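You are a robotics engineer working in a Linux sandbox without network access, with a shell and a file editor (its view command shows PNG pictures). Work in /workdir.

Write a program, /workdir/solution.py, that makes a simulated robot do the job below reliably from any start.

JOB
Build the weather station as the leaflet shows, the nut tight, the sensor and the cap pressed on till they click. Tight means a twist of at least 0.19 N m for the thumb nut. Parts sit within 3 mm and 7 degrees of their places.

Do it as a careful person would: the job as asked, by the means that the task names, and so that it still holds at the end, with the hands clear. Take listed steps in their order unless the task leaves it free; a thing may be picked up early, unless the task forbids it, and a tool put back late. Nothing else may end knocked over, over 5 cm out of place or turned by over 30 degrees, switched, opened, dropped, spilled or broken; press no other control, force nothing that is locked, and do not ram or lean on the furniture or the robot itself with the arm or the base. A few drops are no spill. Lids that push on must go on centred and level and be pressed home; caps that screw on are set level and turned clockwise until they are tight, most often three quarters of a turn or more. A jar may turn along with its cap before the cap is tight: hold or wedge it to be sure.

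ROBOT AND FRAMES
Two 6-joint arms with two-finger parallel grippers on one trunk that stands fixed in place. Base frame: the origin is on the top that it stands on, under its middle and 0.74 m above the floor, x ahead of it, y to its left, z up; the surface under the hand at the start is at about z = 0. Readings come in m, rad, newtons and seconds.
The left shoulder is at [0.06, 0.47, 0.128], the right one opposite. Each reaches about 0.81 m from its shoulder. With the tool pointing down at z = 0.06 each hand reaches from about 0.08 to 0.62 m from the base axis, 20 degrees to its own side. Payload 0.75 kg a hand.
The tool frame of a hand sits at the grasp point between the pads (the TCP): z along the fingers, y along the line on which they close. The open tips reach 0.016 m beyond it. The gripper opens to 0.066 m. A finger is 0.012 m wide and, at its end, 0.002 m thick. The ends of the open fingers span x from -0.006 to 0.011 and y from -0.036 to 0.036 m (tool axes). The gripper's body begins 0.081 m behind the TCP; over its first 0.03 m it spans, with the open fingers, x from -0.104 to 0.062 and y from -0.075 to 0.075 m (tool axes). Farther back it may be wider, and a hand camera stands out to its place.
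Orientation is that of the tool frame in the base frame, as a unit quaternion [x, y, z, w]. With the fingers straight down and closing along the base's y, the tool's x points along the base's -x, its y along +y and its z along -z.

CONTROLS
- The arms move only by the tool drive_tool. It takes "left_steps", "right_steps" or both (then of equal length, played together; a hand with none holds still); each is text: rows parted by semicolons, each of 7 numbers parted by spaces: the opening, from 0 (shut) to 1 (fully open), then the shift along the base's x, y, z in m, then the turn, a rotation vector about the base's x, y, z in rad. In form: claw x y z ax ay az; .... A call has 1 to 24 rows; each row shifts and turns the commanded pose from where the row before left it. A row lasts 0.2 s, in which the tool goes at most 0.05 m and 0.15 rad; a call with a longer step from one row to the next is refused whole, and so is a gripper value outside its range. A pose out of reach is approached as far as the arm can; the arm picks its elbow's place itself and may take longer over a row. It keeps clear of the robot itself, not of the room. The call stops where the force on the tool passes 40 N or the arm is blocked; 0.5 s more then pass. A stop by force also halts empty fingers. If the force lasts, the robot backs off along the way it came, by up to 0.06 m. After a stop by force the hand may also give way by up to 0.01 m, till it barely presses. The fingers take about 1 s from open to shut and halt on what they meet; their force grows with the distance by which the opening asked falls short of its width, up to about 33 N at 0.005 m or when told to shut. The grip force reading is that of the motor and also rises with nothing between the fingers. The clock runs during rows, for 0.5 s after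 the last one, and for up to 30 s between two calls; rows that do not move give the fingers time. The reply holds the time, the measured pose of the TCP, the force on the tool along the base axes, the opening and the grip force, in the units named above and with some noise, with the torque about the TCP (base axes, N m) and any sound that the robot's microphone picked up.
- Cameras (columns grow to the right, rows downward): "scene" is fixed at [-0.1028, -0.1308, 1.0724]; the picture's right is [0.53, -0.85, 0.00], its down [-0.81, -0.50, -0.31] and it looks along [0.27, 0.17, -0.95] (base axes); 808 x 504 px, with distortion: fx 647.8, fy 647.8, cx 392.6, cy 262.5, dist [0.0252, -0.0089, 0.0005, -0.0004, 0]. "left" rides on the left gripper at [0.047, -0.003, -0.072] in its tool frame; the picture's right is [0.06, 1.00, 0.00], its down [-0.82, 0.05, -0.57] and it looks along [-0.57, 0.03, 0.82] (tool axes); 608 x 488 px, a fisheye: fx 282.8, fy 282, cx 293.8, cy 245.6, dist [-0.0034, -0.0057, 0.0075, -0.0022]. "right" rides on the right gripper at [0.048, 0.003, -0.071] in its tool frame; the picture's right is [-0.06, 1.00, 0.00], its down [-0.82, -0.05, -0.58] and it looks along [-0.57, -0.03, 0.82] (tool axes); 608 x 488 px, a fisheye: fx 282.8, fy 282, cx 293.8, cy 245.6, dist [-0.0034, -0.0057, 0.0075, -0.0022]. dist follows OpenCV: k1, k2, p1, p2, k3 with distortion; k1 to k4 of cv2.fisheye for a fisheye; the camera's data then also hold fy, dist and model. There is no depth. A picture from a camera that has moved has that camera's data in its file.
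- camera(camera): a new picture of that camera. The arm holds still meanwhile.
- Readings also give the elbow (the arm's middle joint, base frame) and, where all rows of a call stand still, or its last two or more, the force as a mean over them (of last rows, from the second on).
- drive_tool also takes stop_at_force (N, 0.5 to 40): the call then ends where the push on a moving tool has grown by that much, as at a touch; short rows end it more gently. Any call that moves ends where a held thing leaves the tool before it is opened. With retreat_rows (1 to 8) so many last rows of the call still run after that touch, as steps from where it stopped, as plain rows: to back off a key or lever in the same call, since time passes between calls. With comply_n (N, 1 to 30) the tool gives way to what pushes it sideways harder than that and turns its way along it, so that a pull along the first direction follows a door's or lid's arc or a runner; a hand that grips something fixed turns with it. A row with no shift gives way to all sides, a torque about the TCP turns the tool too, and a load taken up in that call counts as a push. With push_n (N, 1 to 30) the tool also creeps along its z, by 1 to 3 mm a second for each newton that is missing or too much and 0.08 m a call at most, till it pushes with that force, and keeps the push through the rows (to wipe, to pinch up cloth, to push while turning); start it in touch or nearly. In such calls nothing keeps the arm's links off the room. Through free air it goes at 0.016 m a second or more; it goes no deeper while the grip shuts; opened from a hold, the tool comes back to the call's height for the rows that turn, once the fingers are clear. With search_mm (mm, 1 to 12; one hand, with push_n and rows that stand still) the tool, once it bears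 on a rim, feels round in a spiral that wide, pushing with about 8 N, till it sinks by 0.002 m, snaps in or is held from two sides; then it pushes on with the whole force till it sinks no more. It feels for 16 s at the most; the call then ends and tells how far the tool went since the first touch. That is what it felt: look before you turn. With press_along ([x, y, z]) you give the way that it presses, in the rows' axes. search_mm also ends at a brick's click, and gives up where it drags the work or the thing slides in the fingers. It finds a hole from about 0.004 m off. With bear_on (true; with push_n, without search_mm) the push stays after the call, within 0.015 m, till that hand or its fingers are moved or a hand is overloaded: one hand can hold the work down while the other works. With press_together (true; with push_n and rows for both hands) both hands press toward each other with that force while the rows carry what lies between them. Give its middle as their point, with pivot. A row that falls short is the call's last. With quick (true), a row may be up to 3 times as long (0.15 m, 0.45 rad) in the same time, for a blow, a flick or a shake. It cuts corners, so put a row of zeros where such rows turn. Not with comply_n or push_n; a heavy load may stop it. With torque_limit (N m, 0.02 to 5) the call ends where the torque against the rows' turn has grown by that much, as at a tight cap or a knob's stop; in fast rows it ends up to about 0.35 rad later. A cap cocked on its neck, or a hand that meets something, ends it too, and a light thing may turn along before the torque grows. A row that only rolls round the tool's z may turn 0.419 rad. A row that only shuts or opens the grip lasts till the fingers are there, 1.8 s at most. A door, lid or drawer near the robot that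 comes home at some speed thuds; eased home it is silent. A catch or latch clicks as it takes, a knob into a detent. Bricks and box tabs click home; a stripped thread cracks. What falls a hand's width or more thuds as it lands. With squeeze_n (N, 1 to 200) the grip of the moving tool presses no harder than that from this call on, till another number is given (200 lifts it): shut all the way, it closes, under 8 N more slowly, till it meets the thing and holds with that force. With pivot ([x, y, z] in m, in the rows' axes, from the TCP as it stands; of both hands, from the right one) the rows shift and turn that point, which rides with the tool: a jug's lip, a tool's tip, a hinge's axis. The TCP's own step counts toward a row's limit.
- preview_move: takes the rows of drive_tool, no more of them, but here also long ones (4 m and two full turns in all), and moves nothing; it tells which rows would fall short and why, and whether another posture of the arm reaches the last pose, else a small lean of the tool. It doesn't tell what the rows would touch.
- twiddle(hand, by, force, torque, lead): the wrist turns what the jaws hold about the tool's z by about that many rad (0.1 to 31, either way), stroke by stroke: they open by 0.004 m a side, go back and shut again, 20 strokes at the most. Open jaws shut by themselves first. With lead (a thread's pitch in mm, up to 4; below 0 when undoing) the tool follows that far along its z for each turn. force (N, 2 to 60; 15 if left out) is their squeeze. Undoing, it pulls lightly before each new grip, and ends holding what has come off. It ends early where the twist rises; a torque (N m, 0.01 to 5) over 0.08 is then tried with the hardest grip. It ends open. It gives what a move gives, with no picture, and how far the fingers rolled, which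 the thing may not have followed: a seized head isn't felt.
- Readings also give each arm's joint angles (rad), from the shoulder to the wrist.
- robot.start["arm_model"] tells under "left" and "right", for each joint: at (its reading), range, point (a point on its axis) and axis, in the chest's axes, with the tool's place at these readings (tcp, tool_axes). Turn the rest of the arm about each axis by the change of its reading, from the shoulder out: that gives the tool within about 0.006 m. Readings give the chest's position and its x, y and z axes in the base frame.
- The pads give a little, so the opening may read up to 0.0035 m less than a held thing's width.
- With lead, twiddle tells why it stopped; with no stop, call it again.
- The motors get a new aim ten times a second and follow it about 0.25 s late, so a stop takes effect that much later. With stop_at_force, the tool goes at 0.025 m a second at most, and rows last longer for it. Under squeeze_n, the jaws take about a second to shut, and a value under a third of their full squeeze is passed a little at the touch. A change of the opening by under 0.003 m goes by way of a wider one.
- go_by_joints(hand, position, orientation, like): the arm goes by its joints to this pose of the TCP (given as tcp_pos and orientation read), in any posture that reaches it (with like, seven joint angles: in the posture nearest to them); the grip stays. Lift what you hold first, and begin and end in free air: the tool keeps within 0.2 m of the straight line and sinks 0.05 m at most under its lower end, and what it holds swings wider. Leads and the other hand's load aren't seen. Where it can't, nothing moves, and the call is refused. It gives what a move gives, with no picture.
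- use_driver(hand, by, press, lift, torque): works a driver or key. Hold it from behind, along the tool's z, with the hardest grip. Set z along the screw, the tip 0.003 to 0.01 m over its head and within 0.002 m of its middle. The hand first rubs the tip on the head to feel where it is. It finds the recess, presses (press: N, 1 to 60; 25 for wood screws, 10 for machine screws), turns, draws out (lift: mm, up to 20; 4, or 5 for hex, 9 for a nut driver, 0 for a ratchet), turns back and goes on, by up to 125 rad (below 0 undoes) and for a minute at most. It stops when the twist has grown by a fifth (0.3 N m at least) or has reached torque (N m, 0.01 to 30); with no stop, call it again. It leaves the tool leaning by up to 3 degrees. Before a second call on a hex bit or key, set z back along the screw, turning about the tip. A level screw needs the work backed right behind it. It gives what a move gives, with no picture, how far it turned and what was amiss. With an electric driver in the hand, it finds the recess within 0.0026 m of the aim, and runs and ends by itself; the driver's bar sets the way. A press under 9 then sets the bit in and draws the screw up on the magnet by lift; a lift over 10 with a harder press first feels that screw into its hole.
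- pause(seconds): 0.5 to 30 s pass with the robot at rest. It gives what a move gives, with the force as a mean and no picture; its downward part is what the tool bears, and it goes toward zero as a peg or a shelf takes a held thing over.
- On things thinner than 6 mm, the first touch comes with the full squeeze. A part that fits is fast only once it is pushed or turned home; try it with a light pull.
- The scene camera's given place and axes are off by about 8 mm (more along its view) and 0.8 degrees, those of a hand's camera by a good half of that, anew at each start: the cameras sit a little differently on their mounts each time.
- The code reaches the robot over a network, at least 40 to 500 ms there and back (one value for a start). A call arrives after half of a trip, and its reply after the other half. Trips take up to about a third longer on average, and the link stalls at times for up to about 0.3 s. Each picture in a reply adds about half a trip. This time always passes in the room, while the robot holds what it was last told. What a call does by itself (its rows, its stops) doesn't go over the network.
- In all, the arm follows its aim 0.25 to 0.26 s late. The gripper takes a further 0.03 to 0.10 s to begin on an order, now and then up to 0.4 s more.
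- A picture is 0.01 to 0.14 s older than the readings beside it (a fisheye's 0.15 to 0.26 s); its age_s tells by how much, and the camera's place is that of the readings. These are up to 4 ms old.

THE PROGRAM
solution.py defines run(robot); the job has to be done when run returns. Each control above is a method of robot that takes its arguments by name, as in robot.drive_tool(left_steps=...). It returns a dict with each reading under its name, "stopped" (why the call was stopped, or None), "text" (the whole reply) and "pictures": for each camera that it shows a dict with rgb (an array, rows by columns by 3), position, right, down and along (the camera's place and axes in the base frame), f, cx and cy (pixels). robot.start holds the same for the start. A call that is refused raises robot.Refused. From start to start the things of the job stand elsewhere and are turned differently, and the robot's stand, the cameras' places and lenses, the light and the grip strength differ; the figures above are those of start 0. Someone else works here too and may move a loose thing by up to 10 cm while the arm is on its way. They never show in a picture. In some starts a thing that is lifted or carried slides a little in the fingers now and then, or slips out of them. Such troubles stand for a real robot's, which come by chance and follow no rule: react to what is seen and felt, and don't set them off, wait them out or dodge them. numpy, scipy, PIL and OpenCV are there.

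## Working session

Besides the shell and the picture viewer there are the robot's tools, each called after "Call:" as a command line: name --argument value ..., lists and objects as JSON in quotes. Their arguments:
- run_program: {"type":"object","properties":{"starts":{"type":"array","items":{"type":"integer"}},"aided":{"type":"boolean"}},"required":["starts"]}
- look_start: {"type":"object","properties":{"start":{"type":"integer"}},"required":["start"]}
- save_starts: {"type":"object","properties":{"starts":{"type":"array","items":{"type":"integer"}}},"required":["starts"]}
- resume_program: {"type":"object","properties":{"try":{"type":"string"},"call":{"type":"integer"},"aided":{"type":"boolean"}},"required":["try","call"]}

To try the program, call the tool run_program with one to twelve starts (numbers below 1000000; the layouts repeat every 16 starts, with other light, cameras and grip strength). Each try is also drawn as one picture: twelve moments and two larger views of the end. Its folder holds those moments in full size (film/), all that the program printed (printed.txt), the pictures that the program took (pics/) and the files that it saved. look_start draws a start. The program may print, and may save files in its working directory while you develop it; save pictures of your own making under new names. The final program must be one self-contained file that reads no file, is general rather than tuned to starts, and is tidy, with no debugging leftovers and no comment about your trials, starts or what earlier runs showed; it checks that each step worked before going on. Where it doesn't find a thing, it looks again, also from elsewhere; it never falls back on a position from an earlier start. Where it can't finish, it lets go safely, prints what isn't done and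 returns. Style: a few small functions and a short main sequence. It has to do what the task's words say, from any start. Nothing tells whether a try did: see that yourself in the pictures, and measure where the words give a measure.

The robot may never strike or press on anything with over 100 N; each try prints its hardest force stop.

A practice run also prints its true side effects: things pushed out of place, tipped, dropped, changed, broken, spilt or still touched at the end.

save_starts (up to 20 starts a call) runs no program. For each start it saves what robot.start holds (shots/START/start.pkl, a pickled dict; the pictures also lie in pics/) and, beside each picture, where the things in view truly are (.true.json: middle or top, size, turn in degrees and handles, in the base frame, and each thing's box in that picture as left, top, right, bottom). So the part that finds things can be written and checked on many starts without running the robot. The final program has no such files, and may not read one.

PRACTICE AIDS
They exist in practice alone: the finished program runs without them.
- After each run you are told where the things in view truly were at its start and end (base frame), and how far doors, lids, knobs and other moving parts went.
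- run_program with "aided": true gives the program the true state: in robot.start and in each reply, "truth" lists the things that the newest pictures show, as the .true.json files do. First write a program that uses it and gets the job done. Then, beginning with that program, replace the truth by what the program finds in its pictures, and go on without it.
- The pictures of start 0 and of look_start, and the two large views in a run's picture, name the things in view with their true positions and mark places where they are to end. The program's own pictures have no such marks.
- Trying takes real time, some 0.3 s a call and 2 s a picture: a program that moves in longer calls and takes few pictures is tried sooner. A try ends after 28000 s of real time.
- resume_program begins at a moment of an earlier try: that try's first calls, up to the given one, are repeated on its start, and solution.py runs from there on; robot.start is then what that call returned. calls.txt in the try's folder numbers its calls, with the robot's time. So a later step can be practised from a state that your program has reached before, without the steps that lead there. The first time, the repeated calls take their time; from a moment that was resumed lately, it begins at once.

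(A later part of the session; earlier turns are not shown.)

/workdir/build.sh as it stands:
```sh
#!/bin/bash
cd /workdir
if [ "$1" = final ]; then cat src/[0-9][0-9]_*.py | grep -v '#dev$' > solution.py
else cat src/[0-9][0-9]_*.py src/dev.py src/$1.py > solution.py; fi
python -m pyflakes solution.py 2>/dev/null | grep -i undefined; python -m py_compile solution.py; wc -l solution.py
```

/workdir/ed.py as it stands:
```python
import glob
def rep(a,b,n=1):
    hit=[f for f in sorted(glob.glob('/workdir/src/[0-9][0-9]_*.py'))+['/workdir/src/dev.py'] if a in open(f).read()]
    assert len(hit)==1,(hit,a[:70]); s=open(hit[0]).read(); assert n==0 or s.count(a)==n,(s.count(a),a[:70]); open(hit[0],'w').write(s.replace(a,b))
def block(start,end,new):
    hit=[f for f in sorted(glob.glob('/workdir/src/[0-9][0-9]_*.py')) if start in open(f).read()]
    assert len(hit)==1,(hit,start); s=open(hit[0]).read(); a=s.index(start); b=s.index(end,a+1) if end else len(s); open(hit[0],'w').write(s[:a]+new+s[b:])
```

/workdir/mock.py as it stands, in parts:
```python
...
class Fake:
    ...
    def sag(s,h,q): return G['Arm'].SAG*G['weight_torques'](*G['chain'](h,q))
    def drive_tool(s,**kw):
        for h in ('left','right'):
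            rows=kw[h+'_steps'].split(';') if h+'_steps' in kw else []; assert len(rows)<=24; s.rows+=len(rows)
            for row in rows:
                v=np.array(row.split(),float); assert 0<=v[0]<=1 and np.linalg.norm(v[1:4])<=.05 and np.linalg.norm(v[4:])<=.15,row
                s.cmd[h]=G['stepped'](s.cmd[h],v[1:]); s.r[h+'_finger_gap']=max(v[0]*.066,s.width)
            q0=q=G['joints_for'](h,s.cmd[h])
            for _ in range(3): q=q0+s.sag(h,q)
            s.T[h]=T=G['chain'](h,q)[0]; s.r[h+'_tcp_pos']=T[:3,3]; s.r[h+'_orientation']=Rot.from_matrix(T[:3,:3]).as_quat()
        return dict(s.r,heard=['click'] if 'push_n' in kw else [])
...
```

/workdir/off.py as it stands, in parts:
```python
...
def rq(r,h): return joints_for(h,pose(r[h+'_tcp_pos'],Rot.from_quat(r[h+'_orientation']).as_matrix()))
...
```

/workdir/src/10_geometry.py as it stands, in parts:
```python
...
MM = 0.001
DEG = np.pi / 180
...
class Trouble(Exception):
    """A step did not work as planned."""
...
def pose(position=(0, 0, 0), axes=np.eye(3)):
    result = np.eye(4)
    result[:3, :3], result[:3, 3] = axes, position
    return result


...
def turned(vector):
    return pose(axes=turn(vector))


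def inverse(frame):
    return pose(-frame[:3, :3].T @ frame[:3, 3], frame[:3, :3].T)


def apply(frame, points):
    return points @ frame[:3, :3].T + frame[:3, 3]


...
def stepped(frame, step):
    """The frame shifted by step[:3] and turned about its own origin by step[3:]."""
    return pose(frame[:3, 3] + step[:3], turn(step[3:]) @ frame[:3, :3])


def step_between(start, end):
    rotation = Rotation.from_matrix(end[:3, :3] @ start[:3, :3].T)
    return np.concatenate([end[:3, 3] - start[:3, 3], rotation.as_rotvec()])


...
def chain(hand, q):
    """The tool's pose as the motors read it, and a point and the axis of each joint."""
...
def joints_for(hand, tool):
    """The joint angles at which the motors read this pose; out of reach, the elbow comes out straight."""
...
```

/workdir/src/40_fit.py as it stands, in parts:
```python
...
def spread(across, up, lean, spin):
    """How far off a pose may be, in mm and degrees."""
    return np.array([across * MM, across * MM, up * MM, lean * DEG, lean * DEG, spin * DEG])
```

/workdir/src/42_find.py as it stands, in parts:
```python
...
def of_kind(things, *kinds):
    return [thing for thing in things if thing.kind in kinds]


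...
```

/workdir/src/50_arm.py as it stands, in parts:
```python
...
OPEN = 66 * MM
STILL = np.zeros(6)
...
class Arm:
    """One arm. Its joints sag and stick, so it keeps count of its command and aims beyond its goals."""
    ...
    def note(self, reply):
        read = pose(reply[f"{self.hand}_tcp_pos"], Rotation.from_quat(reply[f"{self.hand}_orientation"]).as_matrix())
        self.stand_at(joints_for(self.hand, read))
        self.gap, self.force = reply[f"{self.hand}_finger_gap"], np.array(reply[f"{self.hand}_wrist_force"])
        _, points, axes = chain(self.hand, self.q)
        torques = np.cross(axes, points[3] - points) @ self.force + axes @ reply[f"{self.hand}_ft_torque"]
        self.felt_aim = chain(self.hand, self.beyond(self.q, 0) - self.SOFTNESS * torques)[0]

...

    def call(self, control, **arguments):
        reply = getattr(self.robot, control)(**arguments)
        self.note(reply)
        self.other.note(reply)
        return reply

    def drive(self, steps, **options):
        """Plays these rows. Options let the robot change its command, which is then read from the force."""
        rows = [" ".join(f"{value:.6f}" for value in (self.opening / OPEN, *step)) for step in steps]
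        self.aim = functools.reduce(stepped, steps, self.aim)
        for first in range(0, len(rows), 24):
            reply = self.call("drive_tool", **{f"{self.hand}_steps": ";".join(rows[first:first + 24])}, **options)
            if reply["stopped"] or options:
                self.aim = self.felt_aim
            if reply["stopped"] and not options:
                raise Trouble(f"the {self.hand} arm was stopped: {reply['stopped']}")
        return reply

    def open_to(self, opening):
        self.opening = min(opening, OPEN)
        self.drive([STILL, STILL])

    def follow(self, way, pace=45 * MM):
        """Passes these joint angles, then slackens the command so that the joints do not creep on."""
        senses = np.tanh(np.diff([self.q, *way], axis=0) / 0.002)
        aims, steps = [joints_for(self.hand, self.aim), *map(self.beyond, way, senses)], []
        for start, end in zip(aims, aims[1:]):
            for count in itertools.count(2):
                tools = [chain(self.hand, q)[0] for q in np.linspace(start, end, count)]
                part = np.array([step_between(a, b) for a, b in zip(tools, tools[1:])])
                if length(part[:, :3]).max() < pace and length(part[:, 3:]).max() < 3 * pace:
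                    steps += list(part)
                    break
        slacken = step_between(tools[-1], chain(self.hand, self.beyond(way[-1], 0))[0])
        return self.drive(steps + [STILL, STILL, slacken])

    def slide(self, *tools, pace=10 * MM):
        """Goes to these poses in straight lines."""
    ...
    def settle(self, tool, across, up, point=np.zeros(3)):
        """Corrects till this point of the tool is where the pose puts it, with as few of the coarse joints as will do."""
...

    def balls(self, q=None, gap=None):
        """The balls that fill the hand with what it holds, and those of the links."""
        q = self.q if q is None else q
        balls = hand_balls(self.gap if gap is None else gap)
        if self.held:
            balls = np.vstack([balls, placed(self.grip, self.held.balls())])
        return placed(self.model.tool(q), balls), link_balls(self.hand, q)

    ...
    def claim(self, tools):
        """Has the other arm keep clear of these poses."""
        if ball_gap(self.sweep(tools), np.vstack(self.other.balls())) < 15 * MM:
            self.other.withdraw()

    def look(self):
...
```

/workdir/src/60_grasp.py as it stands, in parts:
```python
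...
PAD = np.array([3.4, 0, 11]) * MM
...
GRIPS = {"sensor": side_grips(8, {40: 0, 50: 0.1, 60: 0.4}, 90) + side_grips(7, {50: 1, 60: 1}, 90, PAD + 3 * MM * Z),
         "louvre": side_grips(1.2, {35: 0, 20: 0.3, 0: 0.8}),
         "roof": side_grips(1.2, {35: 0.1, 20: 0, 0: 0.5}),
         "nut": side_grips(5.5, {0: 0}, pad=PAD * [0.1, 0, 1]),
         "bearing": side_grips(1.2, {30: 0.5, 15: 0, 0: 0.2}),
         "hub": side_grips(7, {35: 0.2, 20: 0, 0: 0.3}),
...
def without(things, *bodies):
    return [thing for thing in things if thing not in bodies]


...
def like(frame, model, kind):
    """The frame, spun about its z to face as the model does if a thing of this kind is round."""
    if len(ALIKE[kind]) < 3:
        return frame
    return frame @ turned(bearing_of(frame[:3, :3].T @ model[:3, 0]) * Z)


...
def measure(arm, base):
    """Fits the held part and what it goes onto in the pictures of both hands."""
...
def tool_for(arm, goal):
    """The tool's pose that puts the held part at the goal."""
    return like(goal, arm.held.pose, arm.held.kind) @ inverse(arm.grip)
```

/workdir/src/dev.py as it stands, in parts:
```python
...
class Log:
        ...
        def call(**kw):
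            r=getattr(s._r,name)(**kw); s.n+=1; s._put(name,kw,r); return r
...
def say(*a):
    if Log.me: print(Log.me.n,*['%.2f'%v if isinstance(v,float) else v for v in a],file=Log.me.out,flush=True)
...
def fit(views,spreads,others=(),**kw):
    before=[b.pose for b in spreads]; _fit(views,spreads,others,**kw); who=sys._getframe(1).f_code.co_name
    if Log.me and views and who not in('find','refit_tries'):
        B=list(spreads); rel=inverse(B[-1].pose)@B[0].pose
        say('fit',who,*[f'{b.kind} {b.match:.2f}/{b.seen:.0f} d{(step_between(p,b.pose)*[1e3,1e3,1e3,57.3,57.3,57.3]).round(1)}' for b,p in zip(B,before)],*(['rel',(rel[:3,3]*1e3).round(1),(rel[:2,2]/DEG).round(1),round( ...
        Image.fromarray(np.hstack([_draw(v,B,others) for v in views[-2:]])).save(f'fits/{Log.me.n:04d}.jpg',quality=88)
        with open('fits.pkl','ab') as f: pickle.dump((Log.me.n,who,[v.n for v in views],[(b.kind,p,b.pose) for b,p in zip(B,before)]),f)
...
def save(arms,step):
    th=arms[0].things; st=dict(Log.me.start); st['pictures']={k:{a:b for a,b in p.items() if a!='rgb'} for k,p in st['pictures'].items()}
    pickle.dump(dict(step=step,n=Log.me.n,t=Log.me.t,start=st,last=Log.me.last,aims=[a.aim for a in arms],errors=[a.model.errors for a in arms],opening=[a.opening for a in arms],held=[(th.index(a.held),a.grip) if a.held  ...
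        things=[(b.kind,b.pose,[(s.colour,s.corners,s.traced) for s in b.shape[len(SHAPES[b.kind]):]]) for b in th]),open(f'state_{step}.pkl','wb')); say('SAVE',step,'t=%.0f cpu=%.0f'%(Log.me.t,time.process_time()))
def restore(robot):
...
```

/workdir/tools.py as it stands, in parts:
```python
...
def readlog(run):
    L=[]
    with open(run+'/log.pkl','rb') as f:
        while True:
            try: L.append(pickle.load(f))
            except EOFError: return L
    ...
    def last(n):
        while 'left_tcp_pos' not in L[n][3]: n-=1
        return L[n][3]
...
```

```bash
cd /workdir && cat > b5.py <<'EOF'
from off import *
np.set_printoptions(precision=0,floatmode='fixed',sign=' ')
run=sorted(glob.glob('runs/*'+sys.argv[1]))[-1]; h=sys.argv[2]; a,b=map(int,sys.argv[3:5]); L=readlog(run)
J=lambda r:np.delete(r[h+'_joint angles'],2)
def tq(r):
    q=rq(r,h); _,P,A=chain(h,q); return np.cross(A,P[3]-P)@r[h+'_wrist_force']+A@r[h+'_ft_torque']
def tq2(r):
    q=rq(r,h); T,P,A=chain(h,q); return np.cross(A,T[:3,3]-P)@r[h+'_wrist_force']+A@r[h+'_ft_torque']
f=lambda v:' '.join('%3d'%round(x*1e3) for x in v)+' |'
for n,name,kw,r in L:
    if h+'_steps' not in kw: continue
    R=np.array([row.split() for row in kw[h+'_steps'].split(';')],float)[:,1:]
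    if n<a: q0=rq(r,h); cmd=chain(h,q0)[0]; j0=J(r)
    elif n<=b:
        for s in R: prev,cmd=cmd,stepped(cmd,s)
        print('%3d'%n,f(joints_for(h,prev)-q0),f(joints_for(h,cmd)-q0),f((J(r)-j0)*[1,1,1,1,1,-1]),f(rq(r,h)-q0),f(-Arm.SOFTNESS*tq(r)))
EOF
echo "peak | end | joints | ik | felt"; python b5.py 013_start26 right 81 92;echo; python b5.py 013_start19 left 80 90; echo; python b5.py 013_start17 right 84 95; echo; python b5.py 014_start26 left 17 52
```

```text
peak | end | joints | ik | felt
 81   2   0 -20 -14  17  20 |   2   0 -14 -12  14  18 |   0   0 -20 -16  17 -22 |   0   2 -24 -19  21  25 |   1   0   1  -2   1  -1 |
 82   2   2  -6  -9  14  15 |   2   2 -12 -11  15  17 |   0   0 -18 -12  17 -17 |   0   1 -20 -15  20  19 |  -1   5  -6  -2   2   0 |
 85   2 -29  29   5 -23  10 |   2 -13  22   3 -19  12 |   0  -8  12   0 -16 -15 |   0  -8  10  -1 -13  16 |  -3   0   0  -2   2   0 |
 86   2 -12   6  -3  -8  21 |   2 -12  12  -1 -10  19 |   0 -10  12  -2 -16 -19 |   0  -9  12  -2 -14  20 |   2 -11   2  -1   0   0 |
 87   2 -14   2  -3  -3  20 |   2 -13   8  -1  -6  19 |   0 -10   8  -2  -6 -17 |   0  -9   7  -2  -3  17 |   1  -8  -6  -3   2   0 |
 88   2 -14   9  -1 -12  19 |   2 -14   9  -1  -9  18 |   0 -10   1  -4  -4 -22 |   0  -9   0  -5  -3  22 |   3  -1  -6  -3   3   0 |
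 89   2 -14  13  -4 -15  20 |   2 -14   7  -3 -12  20 |   0 -10   5  -4 -13 -24 |   0  -8   3  -4  -8  23 |   0 -10  -5  -3   3   0 |
 90   2 -13   6  -2  -6  18 |   2 -13   6  -2  -9  19 |   0 -10   0  -4  -2 -20 |   0  -7  -6  -6   4  24 |  -4   7  -6  -1   3   0 |
 91   2 -12  11  -2 -18  17 |   2 -12   5  -2 -15  18 |   0 -10  -2  -4  -9 -19 |   0  -9  -2  -5  -7  21 |   3   1  -5   0   1   0 |
 92   2 -14  18   1 -18  17 |   2 -14  11   0 -17  17 |   0 -10  10  -4 -18 -20 |   0  -8   8  -3 -14  20 |   2  -9  -7   2   1   0 |

 80   5  22 -30  -5  19   2 |   3   7 -23  -3  16   1 |  -2  11 -29   0  21  -2 |   3   9 -28  -2  20   2 |   0  -1  -6  -2   2  -1 |
 83   1  10 -18   4  11 -11 |   1   9 -24   2  14  -9 |  -2  11 -31   0  19 -12 |   3  11 -32  -1  21 -12 |   0   5  -6  -1   0   0 |
 84   2   9 -14   2   9  -5 |   2   9 -20   1  12  -6 |  -2  11 -31   0  17 -10 |   2  10 -30  -2  17  -8 |   0  -3  -4   1   0   0 |
 85   1   8 -11   6   7  -9 |   1   8 -18   4   9  -7 |  -2  11 -26   0  14  -7 |   2  11 -27   0  16  -6 |  -3  -8   3   2   0   0 |
 86   1   8 -18   7  10 -12 |   1   8 -18   5  10 -10 |  -2  11 -26   0  14  -7 |   2  10 -26   0  15  -6 |  -4  -1  -5   1   2   0 |
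 87   1   8 -18   8   8 -14 |   1   8 -18   6   9 -12 |  -2  11 -26  -9  14  -9 |   2  10 -26   6  15  -7 |  -1  -4  -2   2  -1   0 |
 88   1   8 -18   3   9 -15 |   1   8 -18   5   9 -13 |  -2  11 -26  -9  14 -16 |   2  11 -28   7  16 -15 |   0   3  -5  -2   1   0 |
 89   1   8 -19   2  12  -9 |   1   8 -19   4  11 -11 |  -2  11 -28  -9  14 -16 |   2   9 -25   5  13 -15 |   1  -5  -2   0   2   0 |
 90   1   7 -17   1  12  -6 |   1   7 -17   3  10  -8 |  -2  11 -28   0  14  -9 |   2  10 -28  -1  15  -9 |   2  -4   0   1   1   0 |

 84  -9   0   5  15 -21 -18 |  -7   0   5  12 -18 -16 |  -5  -2   2  14 -12  11 |  -5   0   1  13 -12  -9 |  -2  -8   5   2  -4   1 |
 85  -7   1   5   7 -17 -24 |  -7   1   5   9 -18 -22 |  -5  -2   2  14 -14  30 |  -6   0   0  13 -12 -30 |   1   0   2  -2   1  -1 |
 88  12  26  14 -46  -1  47 |  10  10  10 -44  -4  46 |   9   7  12 -47  -5 -45 |   9   8  13 -50  -5  47 |  -3   3  -7   0   4   1 |
 89   8   9   0 -26   1  30 |   8   9   6 -28  -2  32 |   9   7   7 -30  -1 -29 |   9   7   7 -30  -2  31 |  -3  -4  -1   0  -1   0 |
 90   8   9   6 -32   1  33 |   8   9   6 -30  -1  32 |   9   7   7 -30  -1 -33 |   9   7   7 -30  -1  33 |   0  -7  -1   0  -2   0 |
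 91   8   9   6 -33   2  30 |   8   9   6 -31   0  32 |   9   7   7 -30  -1 -33 |   9   7   6 -30  -1  32 |  -1  -4   0  -1  -1   0 |
 92   9   9   5 -34   4  29 |   9   9   5 -32   1  31 |   9   7   7 -32   2 -26 |   9   7   7 -31   1  28 |  -2   1  -7   2   4   0 |
 93   8   8   6 -34  -3  34 |   8   8   6 -33   0  32 |   9   7   7 -28   0 -26 |   9   7   7 -29   1  27 |  -2  -7  -3   2  -4   0 |
 94   8   9   6 -36  -2  36 |   8   9   6 -34  -1  34 |   9   7   7 -37   0 -36 |   9   7   6 -39   0  39 |  -2   0   2  -3  -5  -1 |
 95   8   9   5 -25   2  24 |   8   9   5 -27   0  26 |   9   7  11 -30  -5 -33 |   9   6  13 -32  -7  35 |  -1  -3  -4   2   4   1 |

 17   0   0   0   0   0   0 |   0   0  -1   0   1   0 |   0   0   0   0   0   0 |   0   0   0   0   0   0 |   0  -3   2   0  -1   0 |
 18   0   0  -1   0   1   0 |   0   0  -2   0   3   0 |   0   0   0   0   2   0 |  -1  -1   1   1  -1  -2 |  -1  -8  -2   1   3   0 |
 19   0   0  -2   0   3   0 |   0  -1  -4   0   4   0 |   2  -2   0   0   2   0 |  -1   0   1   1  -1  -2 |  -1  -6  -1   1   3   0 |
 20   0  -1  -4   0   4   0 |   0  -1  -5   0   6  -1 |   2  -2   0   0   2   0 |  -2  -1   1   2   0  -3 |  -1  -7   0   2   3   1 |
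 21   0  -1  -5   0   6  -1 |   0  -1  -6   1   7  -1 |   2  -2   0   2   5   4 |   1   0   0  -5   4   8 |   1  -2  -8  -2   3  -1 |
 22   0  -1  -6   1   7  -1 |   0  -1  -7   1   9  -1 |   0  -2  -1   2   5   4 |   1  -1   0  -4   4   6 |   1  -3  -5  -2   3   0 |
 23   0  -1  -7   1   9  -1 |   0  -2  -8   1  10  -1 |   0  -2  -1   2   9   4 |   0   0  -1  -3   8   4 |   0  -5  -7  -1   3   0 |
 24   0  -2  -8   1  10  -1 |   0  -2 -10   1  12  -1 |   0  -2  -1   2   9   4 |   0   0  -2  -2   9   4 |   0  -2  -7   0   0   0 |
 25   0  -2 -10   1  12  -1 |   0  -2 -11   1  13  -1 |   0  -2  -3   2   9   4 |   0   0  -3  -3   9   4 |   1  -1  -8  -1   2   0 |
 26   0  -2 -11   1  13  -1 |   0  -2 -12   1  14  -1 |   0  -2  -3   2   9   4 |  -1   0  -4  -2  11   3 |   0  -2  -9  -1   2  -1 |
 27   0  -2 -12   1  14  -1 |   0  -3 -13   1  16  -2 |   0  -2  -7  -1  12  -2 |   0   0  -6   0  13  -2 |  -2  -2  -9   2   3   1 |
 28   0  -3 -13   1  16  -2 |   0  -3 -15   1  17  -2 |   0  -2  -8   0  16  -2 |   0   0  -9   0  15  -2 |  -1  -3 -10   0   3   0 |
 29   0  -3 -15   1  17  -2 |   0  -3 -16   1  19  -2 |   0  -2 -10   0  16  -2 |   0   0 -10   0  16  -2 |   0  -2  -8   0   3   0 |
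 30   0  -3 -16   1  19  -2 |   0  -3 -17   1  20  -2 |   0  -2 -10   0  16  -2 |  -1   0 -10   2  14  -3 |   0  -3  -8   0   3   0 |
 31   0  -3 -17   1  20  -2 |   0  -3 -18   2  22  -2 |   0  -2 -14   2  21   4 |   0   0 -14  -2  21   4 |   1  -2  -8  -2   3  -1 |
 32   0  -3 -18   2  22  -2 |   0  -4 -19   2  23  -2 |   2  -2 -14   2  21   4 |   0   0 -14  -1  21   3 |   1  -6  -7   0   4   0 |
 33   0  -4 -19   2  23  -2 |   0  -4 -21   2  24  -2 |   2  -2 -15  -1  21  -2 |   0  -1 -15   1  22  -3 |  -2  -3 -10   2   1   1 |
 34   0  -4 -21   2  24  -2 |   0  -4 -22   2  26  -2 |   2  -2 -19  -1  24  -2 |  -1  -1 -17   2  23  -3 |   0  -2  -8   1   3   1 |
 35   0  -4 -22   2  26  -2 |   0  -4 -23   2  27  -3 |   2  -2 -19  -1  24  -2 |  -1  -1 -18   2  24  -3 |   0  -3  -9   1   3   0 |
 36   0  -4 -23   2  27  -3 |   0  -4 -24   2  29  -3 |   2  -2 -19   0  26   2 |   0  -1 -19  -1  27   3 |   2  -5  -8  -2   3  -1 |
 37   0  -5 -30   3  36  -3 |   0  -5 -30   3  36  -3 |   2  -2 -24   0  35   2 |  -2  -2 -24   2  34  -2 |   2  -6  -8  -1   3  -1 |
 38   0  -4 -24   2  29  -3 |   0  -4 -24   2  29  -3 |   2  -2 -24   0  31   2 |   0  -1 -26  -1  33   3 |   0  -2  -2  -1  -3   0 |
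 39   0  -5 -30   3  36  -3 |   0  -5 -30   3  36  -3 |   2  -3 -24   0  31   2 |   0  -1 -26  -1  33   2 |   1  -7  -7  -1   3   0 |
 40   0  -4 -24   2  29  -3 |   0  -4 -24   2  29  -3 |   2  -3 -26   0  31   2 |   1  -2 -25  -4  31   6 |   0  -2   0  -1  -3  -1 |
 41   0  -5 -30   3  36  -3 |   0  -5 -30   3  36  -3 |   2  -3 -26  -3  33  -3 |  -1  -2 -25   4  32  -6 |  -1  -5  -9   2   3   1 |
 42   0  -4 -24   2  29  -3 |   0  -4 -24   2  29  -3 |   2  -3 -26  -3  31  -5 |  -1  -2 -26   3  32  -4 |  -1  -6  -1  -1  -3   0 |
 43   0  -5 -30   3  36  -3 |   0  -5 -30   3  36  -3 |   2  -3 -26  -3  31  -5 |  -1  -2 -26   3  32  -5 |  -1 -10  -4   0   3   0 |
 44   0  -4 -24   2  29  -3 |   0  -4 -24   2  29  -3 |   2  -3 -26  -3  31  -5 |  -1  -2 -27   3  33  -4 |  -1  -4  -2   1  -2   0 |
 45   0  -5 -30   3  36  -3 |   0  -5 -30   3  36  -3 |   2  -3 -28  -3  31  -3 |   0  -2 -26   0  31   0 |  -1  -5  -7   0   2   0 |
 46   0  -4 -24   2  29  -3 |   0  -4 -24   2  29  -3 |   2  -3 -28  -3  31  -5 |  -1  -2 -28   2  31  -3 |  -1  -1   3   0  -3   0 |
 47   0  -5 -30   3  36  -3 |   0  -4 -24   2  29  -3 |   2  -3 -28  -1  31   0 |  -3  -3 -26   3  29  -3 |   2  -4   2  -2   0  -1 |
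 48   0  -5 -30   3  36  -3 |   0  -4 -24   2  29  -3 |   2  -3 -28  -1  31   0 |   1  -3 -26  -4  30   3 |   0  -3   1  -1  -3  -1 |
 49   0  -5 -30   3  36  -3 |   0  -4 -24   2  29  -3 |   2  -3 -28  -1  31   0 |  -2  -3 -27   1  32  -1 |   0  -1   2  -1  -3  -1 |
 50   0  -5 -30   3  36  -3 |   0  -4 -24   2  29  -3 |   2  -3 -28  -1  31   0 |   0  -4 -26  -3  31   3 |   1  -6   4  -1  -1   0 |
 51   0  -5 -30   3  36  -3 |   0  -4 -24   2  29  -3 |   2  -3 -28  -1  31   0 |   0  -4 -26  -3  31   3 |   1  -4   4  -2  -1  -1 |
 52   0  -5 -30   3  36  -3 |   0  -4 -24   2  29  -3 |   2  -5 -28  -1  28   0 |  -2  -3 -28   3  30  -2 |   1  -1   2  -2  -3  -1 |
```

```bash
cd /workdir; echo 013_start17:7 > load.txt; cat > src/e9.py <<'EOF'
def run(robot):
    arms,step=restore(robot); arm=[a for a in arms if a.held][0]; foot=of_kind(arm.things,'foot')[0]; nut=arm.held
    arm.slide(tool_for(arm,foot.pose@pose(130.5*MM*Z))); measure(arm,foot); arm.held=None
    for k in range(5):
        r=arm.call('twiddle',hand=arm.hand,by=6.28,lead=2,torque=.3); say('t',r['time_s'],(inverse(foot.pose)@arm.tool)[:3,3]/MM,arm.q,arm.gap,arm.force,r[arm.hand+'_ft_torque'])
        fit([arm.other.look(),arm.look()],{nut:spread(1,3,3,5),foot:spread(3,1,.6,8)},without(arm.things,nut,foot))
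        if r['stopped']: break
EOF
./build.sh e9
```

```text
1348 solution.py
```

Call:
resume_program --try "013_start17" --call 304

```text
start 17: the program ran to its end; ended at 595 s after 6 calls; force stops 1, the hardest at 40 N; side effects: ws nut is still touched; picture: runs/015_start17/film.png
truly, at the start (base frame, m): mast foot middle [0.308, 0.021, 0.086], turned -87.0 degrees; louvre dish middle [0.07, 0.132, 0.008], turned -28.0 degrees; louvre dish middle [0.329, 0.132, 0.008], turned 164.0 degrees; louvre dish middle [0.364, 0.256, 0.008], turned -5.0 degrees; louvre dish middle [0.183, 0.271, 0.008], turned 106.0 degrees; roof dish middle [0.338, 0.394, 0.008], turned 155.0 degrees; ball bearing middle [0.264, -0.151, 0.021], turned -90.0 degrees; rotor hub middle [0.207, -0.259, 0.017], turned -142.0 degrees; wind cup middle [0.481, -0.195, 0.008], turned 58.0 degrees; wind cup middle [0.192, 0.035, 0.008], turned 29.0 degrees; wind cup middle [0.12, -0.097, 0.008], turned 102.0 degrees; humidity sensor middle [0.395, -0.05, 0.01], turned 14.0 degrees; thumb nut middle [0.173, -0.085, 0.007], turned 1.0 degrees; mast cap middle [0.226, 0.169, 0.012], turned -102.0 degrees; parts board middle [0.302, -0.196, 0.014], turned -90.0 degrees; leaflet middle [0.546, 0.119, 0.133], turned -85.0 degrees
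truly, at the end (base frame, m): mast foot middle [0.307, 0.021, 0.086], turned -85.0 degrees; louvre dish middle [0.308, 0.021, 0.052], turned -40.0 degrees; louvre dish middle [0.307, 0.021, 0.084], turned -103.0 degrees; louvre dish middle [0.307, 0.021, 0.1], turned -3.0 degrees; louvre dish middle [0.308, 0.021, 0.068], turned 82.0 degrees; roof dish middle [0.307, 0.021, 0.116], turned 129.0 degrees; ball bearing middle [0.264, -0.151, 0.021], turned -90.0 degrees; rotor hub middle [0.207, -0.259, 0.017], turned -142.0 degrees; wind cup middle [0.481, -0.195, 0.008], turned 58.0 degrees; wind cup middle [0.192, 0.035, 0.008], turned 29.0 degrees; wind cup middle [0.12, -0.097, 0.008], turned 102.0 degrees; humidity sensor middle [0.289, 0.019, 0.03], turned -85.0 degrees; thumb nut middle [0.307, 0.021, 0.138], turned 21.0 degrees; mast cap middle [0.226, 0.169, 0.012], turned -102.0 degrees; leaflet middle [0.546, 0.119, 0.133], turned -85.0 degrees; parts board middle [0.302, -0.196, 0.014], turned -90.0 degrees
```

```bash
cd /workdir && cat > last.sh <<'EOF'
#!/bin/bash
# last.sh [pattern]: dev log of the newest matching run, without the chatter
d=$(ls -d /workdir/runs/*$1* | tail -1); echo $d; grep -vE "^[0-9]+ +(settle|used|lower)" $d/dev.txt | sed 's/  */ /g' | cut -c1-${2:-260}
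EOF
chmod +x last.sh; ./last.sh "" 600
```

```text
/workdir/runs/015_start17
304 resumed 013_start17:7 [-0.1 -0.1 0.1] [-0.2 0. -0.1]
307 fit measure nut 0.92/348 d[-0.1 -0. 0. 0.1 0.9 0.6] foot 0.80/1388 d[-0.1 -0.8 0.2 -0. 0.1 0.7] rel [ 0.5 0.7 131.8] [0.1 0.7] 105
308 TEXT twiddle {'hand': 'left', 'by': 6.28, 'lead': 2, 'torque': 0.3} fingers rolled: 0.052 / strokes: 3 / stopped: the arm has no room for the strokes
308 t 594.60 [ -0.27 0.47 149.59] [-1.07 0.54 1.06 -0. 1.5 3. ] 0.03 [ 0.1 1.3 -0.1] [-0.27, 0.14, 0.27]
310 fit run nut 0.81/338 d[-0.1 0.5 -0.1 -0.2 0.3 2.7] foot 0.80/1369 d[-0.1 0.2 0.2 -0.2 0.2 0.1] rel [ 0.7 0.4 131.4] [0.1 0.8] 107
```

```bash
cd /workdir && cat > src/e9.py <<'EOF'
def run(robot):
    arms,step=restore(robot); arm=[a for a in arms if a.held][0]; foot=of_kind(arm.things,'foot')[0]; nut=arm.held
    arm.slide(tool_for(arm,foot.pose@pose(130.5*MM*Z))); measure(arm,foot); arm.held=None
    arm.open_to(.04); T=arm.tool; tools=[T@turned(-a*Z) for a in np.linspace(0,arm.q[5],6)]; arm.claim([T@turned(-a*Z) for a in np.linspace(0,4,9)]); arm.slide(*tools,pace=.03); arm.settle(tools[-1],.001,.001)
    for k in range(5):
        r=arm.call('twiddle',hand=arm.hand,by=6.28,lead=2,torque=.3); say('t',r['time_s'],(inverse(foot.pose)@arm.tool)[:3,3]/MM,arm.q,arm.gap,arm.force,r[arm.hand+'_ft_torque'])
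        fit([arm.other.look(),arm.look()],{nut:spread(1,3,3,5),foot:spread(3,1,.6,8)},without(arm.things,nut,foot))
        if r['stopped']: break
EOF
./build.sh e9
```

```text
1349 solution.py
```

Call:
resume_program --try "013_start17" --call 304

```text
start 17: the program ran to its end; ended at 620 s after 13 calls; force stops 0; side effects: ws nut is still touched; picture: runs/016_start17/film.png
truly, at the start (base frame, m): mast foot middle [0.308, 0.021, 0.086], turned -87.0 degrees; louvre dish middle [0.07, 0.132, 0.008], turned -28.0 degrees; louvre dish middle [0.329, 0.132, 0.008], turned 164.0 degrees; louvre dish middle [0.364, 0.256, 0.008], turned -5.0 degrees; louvre dish middle [0.183, 0.271, 0.008], turned 106.0 degrees; roof dish middle [0.338, 0.394, 0.008], turned 155.0 degrees; ball bearing middle [0.264, -0.151, 0.021], turned -90.0 degrees; rotor hub middle [0.207, -0.259, 0.017], turned -142.0 degrees; wind cup middle [0.481, -0.195, 0.008], turned 58.0 degrees; wind cup middle [0.192, 0.035, 0.008], turned 29.0 degrees; wind cup middle [0.12, -0.097, 0.008], turned 102.0 degrees; humidity sensor middle [0.395, -0.05, 0.01], turned 14.0 degrees; thumb nut middle [0.173, -0.085, 0.007], turned 1.0 degrees; mast cap middle [0.226, 0.169, 0.012], turned -102.0 degrees; parts board middle [0.302, -0.196, 0.014], turned -90.0 degrees; leaflet middle [0.546, 0.119, 0.133], turned -85.0 degrees
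truly, at the end (base frame, m): mast foot middle [0.304, 0.02, 0.086], turned -96.0 degrees; louvre dish middle [0.304, 0.02, 0.052], turned -52.0 degrees; louvre dish middle [0.304, 0.02, 0.084], turned -114.0 degrees; louvre dish middle [0.304, 0.021, 0.1], turned -14.0 degrees; louvre dish middle [0.304, 0.021, 0.068], turned 70.0 degrees; roof dish middle [0.304, 0.02, 0.116], turned 118.0 degrees; ball bearing middle [0.264, -0.151, 0.021], turned -90.0 degrees; rotor hub middle [0.207, -0.259, 0.017], turned -142.0 degrees; wind cup middle [0.192, 0.035, 0.008], turned 29.0 degrees; wind cup middle [0.12, -0.097, 0.008], turned 102.0 degrees; humidity sensor middle [0.285, 0.023, 0.03], turned -96.0 degrees; thumb nut middle [0.304, 0.02, 0.138], turned -129.0 degrees; mast cap middle [0.226, 0.169, 0.012], turned -102.0 degrees; parts board middle [0.302, -0.196, 0.014], turned -90.0 degrees; leaflet middle [0.546, 0.119, 0.133], turned -85.0 degrees
```

```bash
cd /workdir && ./last.sh "" 600
```

```text
/workdir/runs/016_start17
304 resumed 013_start17:7 [-0.1 -0.1 0.1] [-0.2 0. -0.1]
307 fit measure nut 0.93/349 d[-0.1 0. -0. 0.1 0.9 0.7] foot 0.80/1391 d[-0.1 -0.7 0.2 -0. 0.2 0.7] rel [ 0.5 0.7 131.7] [0.1 0.7] 105
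315 TEXT twiddle {'hand': 'left', 'by': 6.28, 'lead': 2, 'torque': 0.3} fingers rolled: 2.67 / strokes: 5 / stopped: the arm has no room for the strokes
315 t 619.50 [ 0.83 -2.25 149.98] [-1.08 0.53 1.07 -0.01 1.5 2.64] 0.03 [ 4.8 -9.8 5.5] [0.33, 0.14, 0.07]
317 fit run nut 0.97/298 d[-3.2 -0.4 -0.2 -0.5 -0.2 1.1] foot 0.80/1682 d[-3.7 -0.2 0.3 -0.1 0.2 2.1] rel [ 0.7 0.6 131.2] [-0.4 0.3] 104
```

```bash
cd /workdir && cat > src/e9.py <<'EOF'
def rolled(arm,q,a):
    return np.r_[q[:5],a]
def run(robot):
    arms,step=restore(robot); arm=[a for a in arms if a.held][0]; foot=of_kind(arm.things,'foot')[0]; nut=arm.held
    arm.slide(tool_for(arm,foot.pose@pose(130.5*MM*Z))); measure(arm,foot); arm.held=None
    T=arm.tool; arm.claim([T@turned(-a*Z) for a in np.linspace(0,5,9)])
    for k in range(12):
        arm.open_to(.04); arm.follow([rolled(arm,arm.q,-2.6)])
        fit([arm.other.look(),arm.look()],{nut:spread(2,1,1,5),foot:spread(3,1,.6,8)},without(arm.things,nut,foot))
        tool=like(pose(nut.pose[:3,3]),arm.tool@inverse(GRIPS['nut'][0][1]),'nut')@GRIPS['nut'][0][1]
        arm.settle(tool,.7*MM,MM,11*MM*Z); arm.open_to(0); q=arm.q
        r=arm.drive([np.r_[0,0,-.06*MM,chain(arm.hand,q)[0][:3,2]*.3]]*17,torque_limit=.1)
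        say('t',r['time_s'],(inverse(foot.pose)@arm.tool)[:3,3]/MM,arm.q,arm.gap,arm.force,r[arm.hand+'_ft_torque'])
        if r['stopped'] and (inverse(foot.pose)@nut.pose)[2,3]<.126: break
    save(arms,'snug')
EOF
./build.sh e9
```

```text
1356 solution.py
```

Call:
resume_program --try "013_start17" --call 304

```text
start 17: the program ran to its end; ended at 868 s after 145 calls; force stops 0; side effects: none; picture: runs/017_start17/film.png
truly, at the start (base frame, m): mast foot middle [0.308, 0.021, 0.086], turned -87.0 degrees; louvre dish middle [0.07, 0.132, 0.008], turned -28.0 degrees; louvre dish middle [0.329, 0.132, 0.008], turned 164.0 degrees; louvre dish middle [0.364, 0.256, 0.008], turned -5.0 degrees; louvre dish middle [0.183, 0.271, 0.008], turned 106.0 degrees; roof dish middle [0.338, 0.394, 0.008], turned 155.0 degrees; ball bearing middle [0.264, -0.151, 0.021], turned -90.0 degrees; rotor hub middle [0.207, -0.259, 0.017], turned -142.0 degrees; wind cup middle [0.481, -0.195, 0.008], turned 58.0 degrees; wind cup middle [0.192, 0.035, 0.008], turned 29.0 degrees; wind cup middle [0.12, -0.097, 0.008], turned 102.0 degrees; humidity sensor middle [0.395, -0.05, 0.01], turned 14.0 degrees; thumb nut middle [0.173, -0.085, 0.007], turned 1.0 degrees; mast cap middle [0.226, 0.169, 0.012], turned -102.0 degrees; parts board middle [0.302, -0.196, 0.014], turned -90.0 degrees; leaflet middle [0.546, 0.119, 0.133], turned -85.0 degrees
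truly, at the end (base frame, m): mast foot middle [0.322, 0.058, 0.086], turned -171.0 degrees; louvre dish middle [0.322, 0.057, 0.052], turned -129.0 degrees; louvre dish middle [0.322, 0.058, 0.084], turned 169.0 degrees; louvre dish middle [0.322, 0.058, 0.1], turned -108.0 degrees; louvre dish middle [0.322, 0.058, 0.068], turned -9.0 degrees; roof dish middle [0.322, 0.058, 0.116], turned -55.0 degrees; ball bearing middle [0.264, -0.151, 0.021], turned -90.0 degrees; rotor hub middle [0.207, -0.259, 0.017], turned -142.0 degrees; wind cup middle [0.192, 0.035, 0.008], turned 29.0 degrees; wind cup middle [0.12, -0.097, 0.008], turned 102.0 degrees; humidity sensor middle [0.319, 0.077, 0.03], turned -174.0 degrees; thumb nut middle [0.322, 0.058, 0.134], turned -113.0 degrees; mast cap middle [0.226, 0.169, 0.012], turned -102.0 degrees; leaflet middle [0.546, 0.119, 0.133], turned -85.0 degrees; parts board middle [0.302, -0.196, 0.014], turned -90.0 degrees
```

```bash
cd /workdir && ./last.sh "" 330
```

```text
/workdir/runs/017_start17
304 resumed 013_start17:7 [-0.1 -0.1 0.1] [-0.2 0. -0.1]
307 fit measure nut 0.93/348 d[-0.1 0. 0. 0.1 0.9 0.8] foot 0.80/1391 d[-0.1 -0.7 0.2 -0. 0.1 0.7] rel [ 0.5 0.7 131.7] [0.1 0.7] 105
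314 fit run nut 0.97/294 d[ 0.4 0.6 -0.3 -0.5 0.2 0.4] foot 0.76/1715 d[ 0.1 0.2 -0.1 -0.2 0.1 -0.7] rel [ 0.6 0.7 131.5] [-0.1 0.8] 106
320 t 603.30 [ 2.42 -1.66 153.44] [-1.09 0.56 1. 0.02 1.56 2.48] 0.02 [ 5.3 -11.1 6.6] [0.28, 0.14, 0.09]
325 fit run nut 0.94/280 d[-2.8 2.9 -0.7 -0.4 -0.2 0.6] foot 0.78/1721 d[-3. 3.2 0.1 0.1 0.2 -0.3] rel [ 0.7 0.5 130.7] [-0.6 0.4] 107
333 t 632.10 [ 1.78 -2.34 151.46] [-1.08 0.56 1.02 -0. 1.56 2.49] 0.02 [ 2.8 -7.4 2.6] [0.11, 0.07, 0.04]
338 fit run nut 0.97/283 d[-2. 6.8 -0.6 -0.4 0. 1.4] foot 0.73/1709 d[-2.1 7.1 0.1 -0.1 0.2 2.1] rel [ 1.1 0. 130. ] [-1. 0.2] 106
344 t 657.80 [ -0.51 2.84 151.61] [-1.07 0.52 1.09 0.01 1.53 2.5 ] 0.02 [ 7.5 -12.9 8.9] [0.39, 0.05, 0.08]
349 fit run nut 0.19/276 d[ 0.7 -2. -0.2 0.1 0. -0.1] foot 0.77/1696 d[-0.3 8.6 -0.1 0.4 -0.1 0.3] rel [ 10.8 0. 129.9] [-1.3 0.4] 106
354 TEXT drive_tool {'torque_limit': 0.1} stopped in row 3 (left hand): the held thing left the tool; the commanded pose is now the measured one
354 t 676.60 [ 13.95 -9.15 153.03] [-1.08 0.52 1.08 -0.03 1.53 -1.9 ] 0.00 [-4. 4. -1.4] [-0.27, -0.25, 0.02]
358 fit run nut 0.18/276 d[-0.4 -0.1 0. -0. -0.1 -0.1] foot 0.76/1716 d[-0.1 0.4 -0.2 -0. 0.1 0.3] rel [ 11.3 -0.5 130.1] [-1.3 0.3] 105
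362 TEXT drive_tool {'torque_limit': 0.1} stopped in row 12 (left hand): the held thing left the tool; the commanded pose is now the measured one
362 t 691.40 [ 5.25 7.7 156.17] [-1.05 0.54 1.03 -0.01 1.59 0.8 ] 0.00 [-3.9 9. -3.1] [-0.27, -0.18, -0.04]
367 fit run nut 0.08/284 d[ 0.1 2.4 0.3 -0.1 0. 0.3] foot 0.16/1747 d[-0. -0. 0. -0.2 0. 3.1] rel [ 9.1 -0.7 130.3] [-1.2 0.3] 102
377 t 718.40 [ 6.17 -4.24 149.12] [-1.07 0.5 1.12 -0.03 1.51 2.48] 0.00 [-1.5 2.6 0.7] [-0.06, 0.06, -0.03]
382 fit run nut 0.15/211 d[ 0.4 0.4 0. 0. -0. -0. ] foot 0.16/1707 d[-0.8 0.6 0.2 -0.2 0.1 0.9] rel [ 10. -0.1 130.1] [-1. 0.2] 101
387 t 740.30 [ 7.93 5.51 148.93] [-1.06 0.51 1.1 0.01 1.51 2.51] 0.00 [ 5. -10.3 3.9] [0.28, 0.05, 0.04]
392 fit run nut 0.13/269 d[ 0.3 0.1 -0.1 0. 0. -0. ] foot 0.24/1706 d[-5. 2.2 0.4 -0.1 0. -0.3] rel [ 13.2 4.6 129.6] [-0.9 0.2] 102
402 t 769.80 [ 14.15 -5.11 142.93] [-1.09 0.5 1.14 -0.01 1.48 2.49] 0.00 [0. 0.9 1.8] [0.21, 0.16, -0.01]
407 fit run nut 0.22/232 d[-0.3 2.9 0.8 -0.1 0. -0.3] foot 0.13/1664 d[ 0.3 0.7 0.2 -0.2 -0. 1.6] rel [ 11.6 4.1 130.1] [-0.8 0.2] 100
414 t 794.70 [ 11.44 5.38 143.08] [-1.07 0.52 1.11 0. 1.52 2.53] 0.00 [ 9.5 -18.8 4.5] [0.26, 0.23, 0.0]
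419 fit run nut 0.15/275 d[ 2.6 -0.7 -0.2 0. -0. 0.2] foot 0.14/1687 d[ 1. -0.2 0.3 -0.2 0.1 2.2] rel [ 13.1 4.7 129.6] [-0.6 0.1] 98
423 t 815.60 [ 14.18 3.07 142.4 ] [-1.07 0.53 1.09 0.01 1.53 2.52] 0.00 [ 10.5 -18.9 3.4] [0.25, 0.25, -0.02]
428 fit run nut 0.15/311 d[ 0.5 -1. 0.2 0.2 0. -0. ] foot 0.14/1721 d[-0.4 0. 0.3 -0.1 0.1 -1.3] rel [ 14.4 5.2 129.5] [-0.3 -0.1] 99
434 t 839.10 [ 15.8 7.08 144.83] [-1.07 0.54 1.07 0.01 1.54 2.52] 0.00 [ 10.7 -19.1 3.2] [0.38, 0.03, 0.0]
439 fit run nut 0.14/317 d[ 1.3 0.8 0.5 -0. 0.2 -0.6] foot 0.13/1736 d[ 0.2 -1.8 0.2 0.1 -0. 0.4] rel [ 12.2 6.9 129.8] [-0.4 0.1] 98
449 t 868.40 [ 13.18 8.43 146.23] [-1.07 0.54 1.06 0.03 1.55 2.51] 0.00 [ 11.8 -18.9 2.3] [0.31, 0.24, 0.0]
449 SAVE snug t=868 cpu=22
```

```bash
cd /workdir && cat > p.py <<'EOF'
from ed import *
block('    def drive(self','    def open_to','''    def drive(self, steps, **options):
        """Plays these rows. A stop or a push changes the command, which is then read from the force."""
        rows = [" ".join(f"{value:.6f}" for value in (self.opening / OPEN, *step)) for step in steps]
        self.aim = functools.reduce(stepped, steps, self.aim)
        for first in range(0, len(rows), 24):
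            reply = self.robot.drive_tool(**{f"{self.hand}_steps": ";".join(rows[first:first + 24])}, **options)
            self.note(reply)
            self.other.note(reply)
            if reply["stopped"]:
                break
        trust = 1 if reply["stopped"] or "push_n" in options or "out of reach" in reply["text"] else 0.12
        self.aim = stepped(self.aim, trust * step_between(self.aim, self.felt_aim))
        if reply["stopped"] and not options:
            raise Trouble(f"the {self.hand} arm was stopped: {reply['stopped']}")
        return reply

''')
block('    def call(self','    def drive','')
rep('def follow(self, way, pace=45 * MM):','def follow(self, way, pace=45 * MM, **options):')
rep('return self.drive(steps + [STILL, STILL, slacken])','return self.drive(steps + [STILL, STILL, slacken], **options)')
rep('''    def balls(self, q=None, gap=None):''','''    def pressing(self, force):
        """The joint angles to make for so that the fingertips, held where they are, press down with this force."""
        _, points, axes = chain(self.hand, self.q)
        return self.q - force * self.SOFTNESS * np.cross(axes, apply(self.tool, PAD) - points)[:, 2]

    def balls(self, q=None, gap=None):''')
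rep('''        self.felt_aim = chain''','''        self.twist = -torques[5]
        self.felt_aim = chain''')
EOF
python p.py; cat > src/e9.py <<'EOF'
def rolled(q,a):
    return np.r_[q[:5],a]
def run(robot):
    arms,step=restore(robot); arm=[a for a in arms if a.held][0]; foot=of_kind(arm.things,'foot')[0]; nut=arm.held
    arm.slide(tool_for(arm,foot.pose@pose(130.5*MM*Z))); measure(arm,foot); arm.held=None
    T=arm.tool; arm.claim([T@turned(-a*Z) for a in np.linspace(0,5,9)])
    for k in range(9):
        arm.open_to(.04); arm.follow([rolled(arm.q,-2.8)])
        fit([arm.other.look(),arm.look()],{nut:spread(4,1,1,5),foot:spread(4,1,.6,8)},without(arm.things,nut,foot))
        if nut.match<.6: break
        arm.drive([STILL]); save(arms,k)
        tool=like(pose(nut.pose[:3,3]),arm.tool@inverse(GRIPS['nut'][0][1]),'nut')@GRIPS['nut'][0][1]
        arm.settle(tool,MM,1.5*MM,11*MM*Z); arm.open_to(0)
        show=lambda r:say('t',r['time_s'],(inverse(foot.pose)@arm.tool)[:3,3]/MM,arm.tool[:2,2]/DEG,arm.q[5],arm.gap/MM,arm.force,arm.twist)
        q=arm.pressing(15); show(arm.follow([q]))
        for a in (0,2.8):
            r=arm.follow([rolled(q,a)],torque_limit=.15); show(r)
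            if r['stopped']: break
        show(arm.follow([arm.pressing(-2)]))
        if r['stopped'] and (inverse(foot.pose)@nut.pose)[2,3]<.126: break
    save(arms,'snug')
EOF
./build.sh e9
```

```text
1366 solution.py
```

Call:
resume_program --try "013_start17" --call 304

```text
start 17: the program ran to its end; ended at 662 s after 53 calls; force stops 0; side effects: none; picture: runs/018_start17/film.png
truly, at the start (base frame, m): mast foot middle [0.308, 0.021, 0.086], turned -87.0 degrees; louvre dish middle [0.07, 0.132, 0.008], turned -28.0 degrees; louvre dish middle [0.329, 0.132, 0.008], turned 164.0 degrees; louvre dish middle [0.364, 0.256, 0.008], turned -5.0 degrees; louvre dish middle [0.183, 0.271, 0.008], turned 106.0 degrees; roof dish middle [0.338, 0.394, 0.008], turned 155.0 degrees; ball bearing middle [0.264, -0.151, 0.021], turned -90.0 degrees; rotor hub middle [0.207, -0.259, 0.017], turned -142.0 degrees; wind cup middle [0.481, -0.195, 0.008], turned 58.0 degrees; wind cup middle [0.192, 0.035, 0.008], turned 29.0 degrees; wind cup middle [0.12, -0.097, 0.008], turned 102.0 degrees; humidity sensor middle [0.395, -0.05, 0.01], turned 14.0 degrees; thumb nut middle [0.173, -0.085, 0.007], turned 1.0 degrees; mast cap middle [0.226, 0.169, 0.012], turned -102.0 degrees; parts board middle [0.302, -0.196, 0.014], turned -90.0 degrees; leaflet middle [0.546, 0.119, 0.133], turned -85.0 degrees
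truly, at the end (base frame, m): mast foot middle [0.31, 0.004, 0.086], turned -63.0 degrees; louvre dish middle [0.31, 0.005, 0.052], turned -40.0 degrees; louvre dish middle [0.31, 0.005, 0.084], turned -151.0 degrees; louvre dish middle [0.31, 0.005, 0.1], turned -106.0 degrees; louvre dish middle [0.31, 0.005, 0.068], turned 64.0 degrees; roof dish middle [0.311, 0.005, 0.116], turned -109.0 degrees; ball bearing middle [0.264, -0.151, 0.021], turned -90.0 degrees; rotor hub middle [0.207, -0.259, 0.017], turned -142.0 degrees; wind cup middle [0.481, -0.195, 0.008], turned 58.0 degrees; wind cup middle [0.192, 0.035, 0.008], turned 29.0 degrees; wind cup middle [0.12, -0.097, 0.008], turned 102.0 degrees; humidity sensor middle [0.294, -0.004, 0.03], turned -63.0 degrees; thumb nut middle [0.31, 0.004, 0.137], turned 135.0 degrees; mast cap middle [0.226, 0.169, 0.012], turned -102.0 degrees; parts board middle [0.302, -0.196, 0.014], turned -90.0 degrees; leaflet middle [0.546, 0.119, 0.133], turned -85.0 degrees
```

```bash
cd /workdir && ./last.sh "" 230
```

```text
/workdir/runs/018_start17
304 resumed 013_start17:7 [-0.1 -0.1 0.1] [-0.2 0. -0.1]
307 fit measure nut 0.93/348 d[-0.1 -0. 0. 0.1 0.9 0.7] foot 0.78/1391 d[-0.1 -0.8 0.2 -0. 0.2 0.3] rel [ 0.5 0.7 131.7] [0. 0.7] 105
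314 fit run nut 0.91/297 d[ 0.4 0.3 -0.4 -0.2 0.1 -0. ] foot 0.79/1707 d[-0.1 -0.1 0. -0.2 0.3 -3.2] rel [ 0.5 0.5 131.3] [0. 0.5] 108
315 SAVE 0 t=591 cpu=4
320 t 597.50 [ -0.33 0.92 139.88] [-0.04 1.99] -2.80 23.00 [-4. 5.8 11.2] 0.01
321 TEXT drive_tool {'torque_limit': 0.15} stopped in row 7 (left hand): the torque grew by the amount asked; the commanded pose is now the measured one
321 t 600.50 [ 0.12 1.99 139.93] [0.05 1.52] -2.08 23.00 [-0.1 0.6 0.1] -0.13
322 t 601.90 [ 1.15 2.34 139.91] [0.32 1.27] -2.10 22.80 [ 7.3 -12.1 1.4] 0.00
326 fit run nut 0.93/318 d[ 0.5 -0.9 0.2 -0.1 0.2 0.8] foot 0.80/1794 d[ 0.3 -0.5 0.2 -0. 0.2 -1.6] rel [ 1. 0.2 131.3] [-0.1 0.5] 111
327 SAVE 1 t=608 cpu=6
334 t 617.90 [ -0.54 0.28 139.75] [-0.18 1.49] -2.81 23.00 [-5.3 9.6 13.1] 0.01
335 TEXT drive_tool {'torque_limit': 0.15} stopped in row 12 (left hand): the torque grew by the amount asked; the commanded pose is now the measured one
335 t 622.90 [ 1.22 2.93 139.45] [-0.03 1.47] -1.43 22.80 [-1.1 2.8 -2.1] -0.10
336 t 624.30 [ 1.62 3.21 139.53] [-0.01 1.35] -1.44 22.80 [ 3.1 -7.9 -0.7] 0.02
340 fit run nut 0.90/310 d[ 0.5 -0.2 -0.1 0.1 0. -0.6] foot 0.78/1789 d[ 0.5 -0.1 0.6 0.2 0.1 -0.4] rel [ 0.6 0. 130.6] [-0.3 0.5] 110
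341 SAVE 2 t=632 cpu=8
351 t 645.20 [ -1.61 0.41 139.11] [-1.22 1.19] -2.79 23.00 [ 3.5 -8.4 19.3] 0.06
352 TEXT drive_tool {'torque_limit': 0.15} stopped in row 20 (left hand): the torque grew by the amount asked; the commanded pose is now the measured one
352 t 654.20 [ -0.03 4.85 139.09] [-0.96 0.78] -0.36 23.00 [-4.4 7.6 0. ] -0.11
353 t 655.60 [ 1.77 4.73 139.56] [-0.76 0.33] -0.37 23.00 [ 9.9 -17.3 -0.2] -0.03
357 fit run nut 0.18/289 d[-3.4 -0.8 0. -0.1 -0.1 -0.2] foot 0.22/1780 d[ 2.6 -1.5 -0.1 0.1 -0.3 2.1] rel [ -0.6 -5.2 130.8] [-0.4 0.7] 108
357 SAVE snug t=662 cpu=10
```

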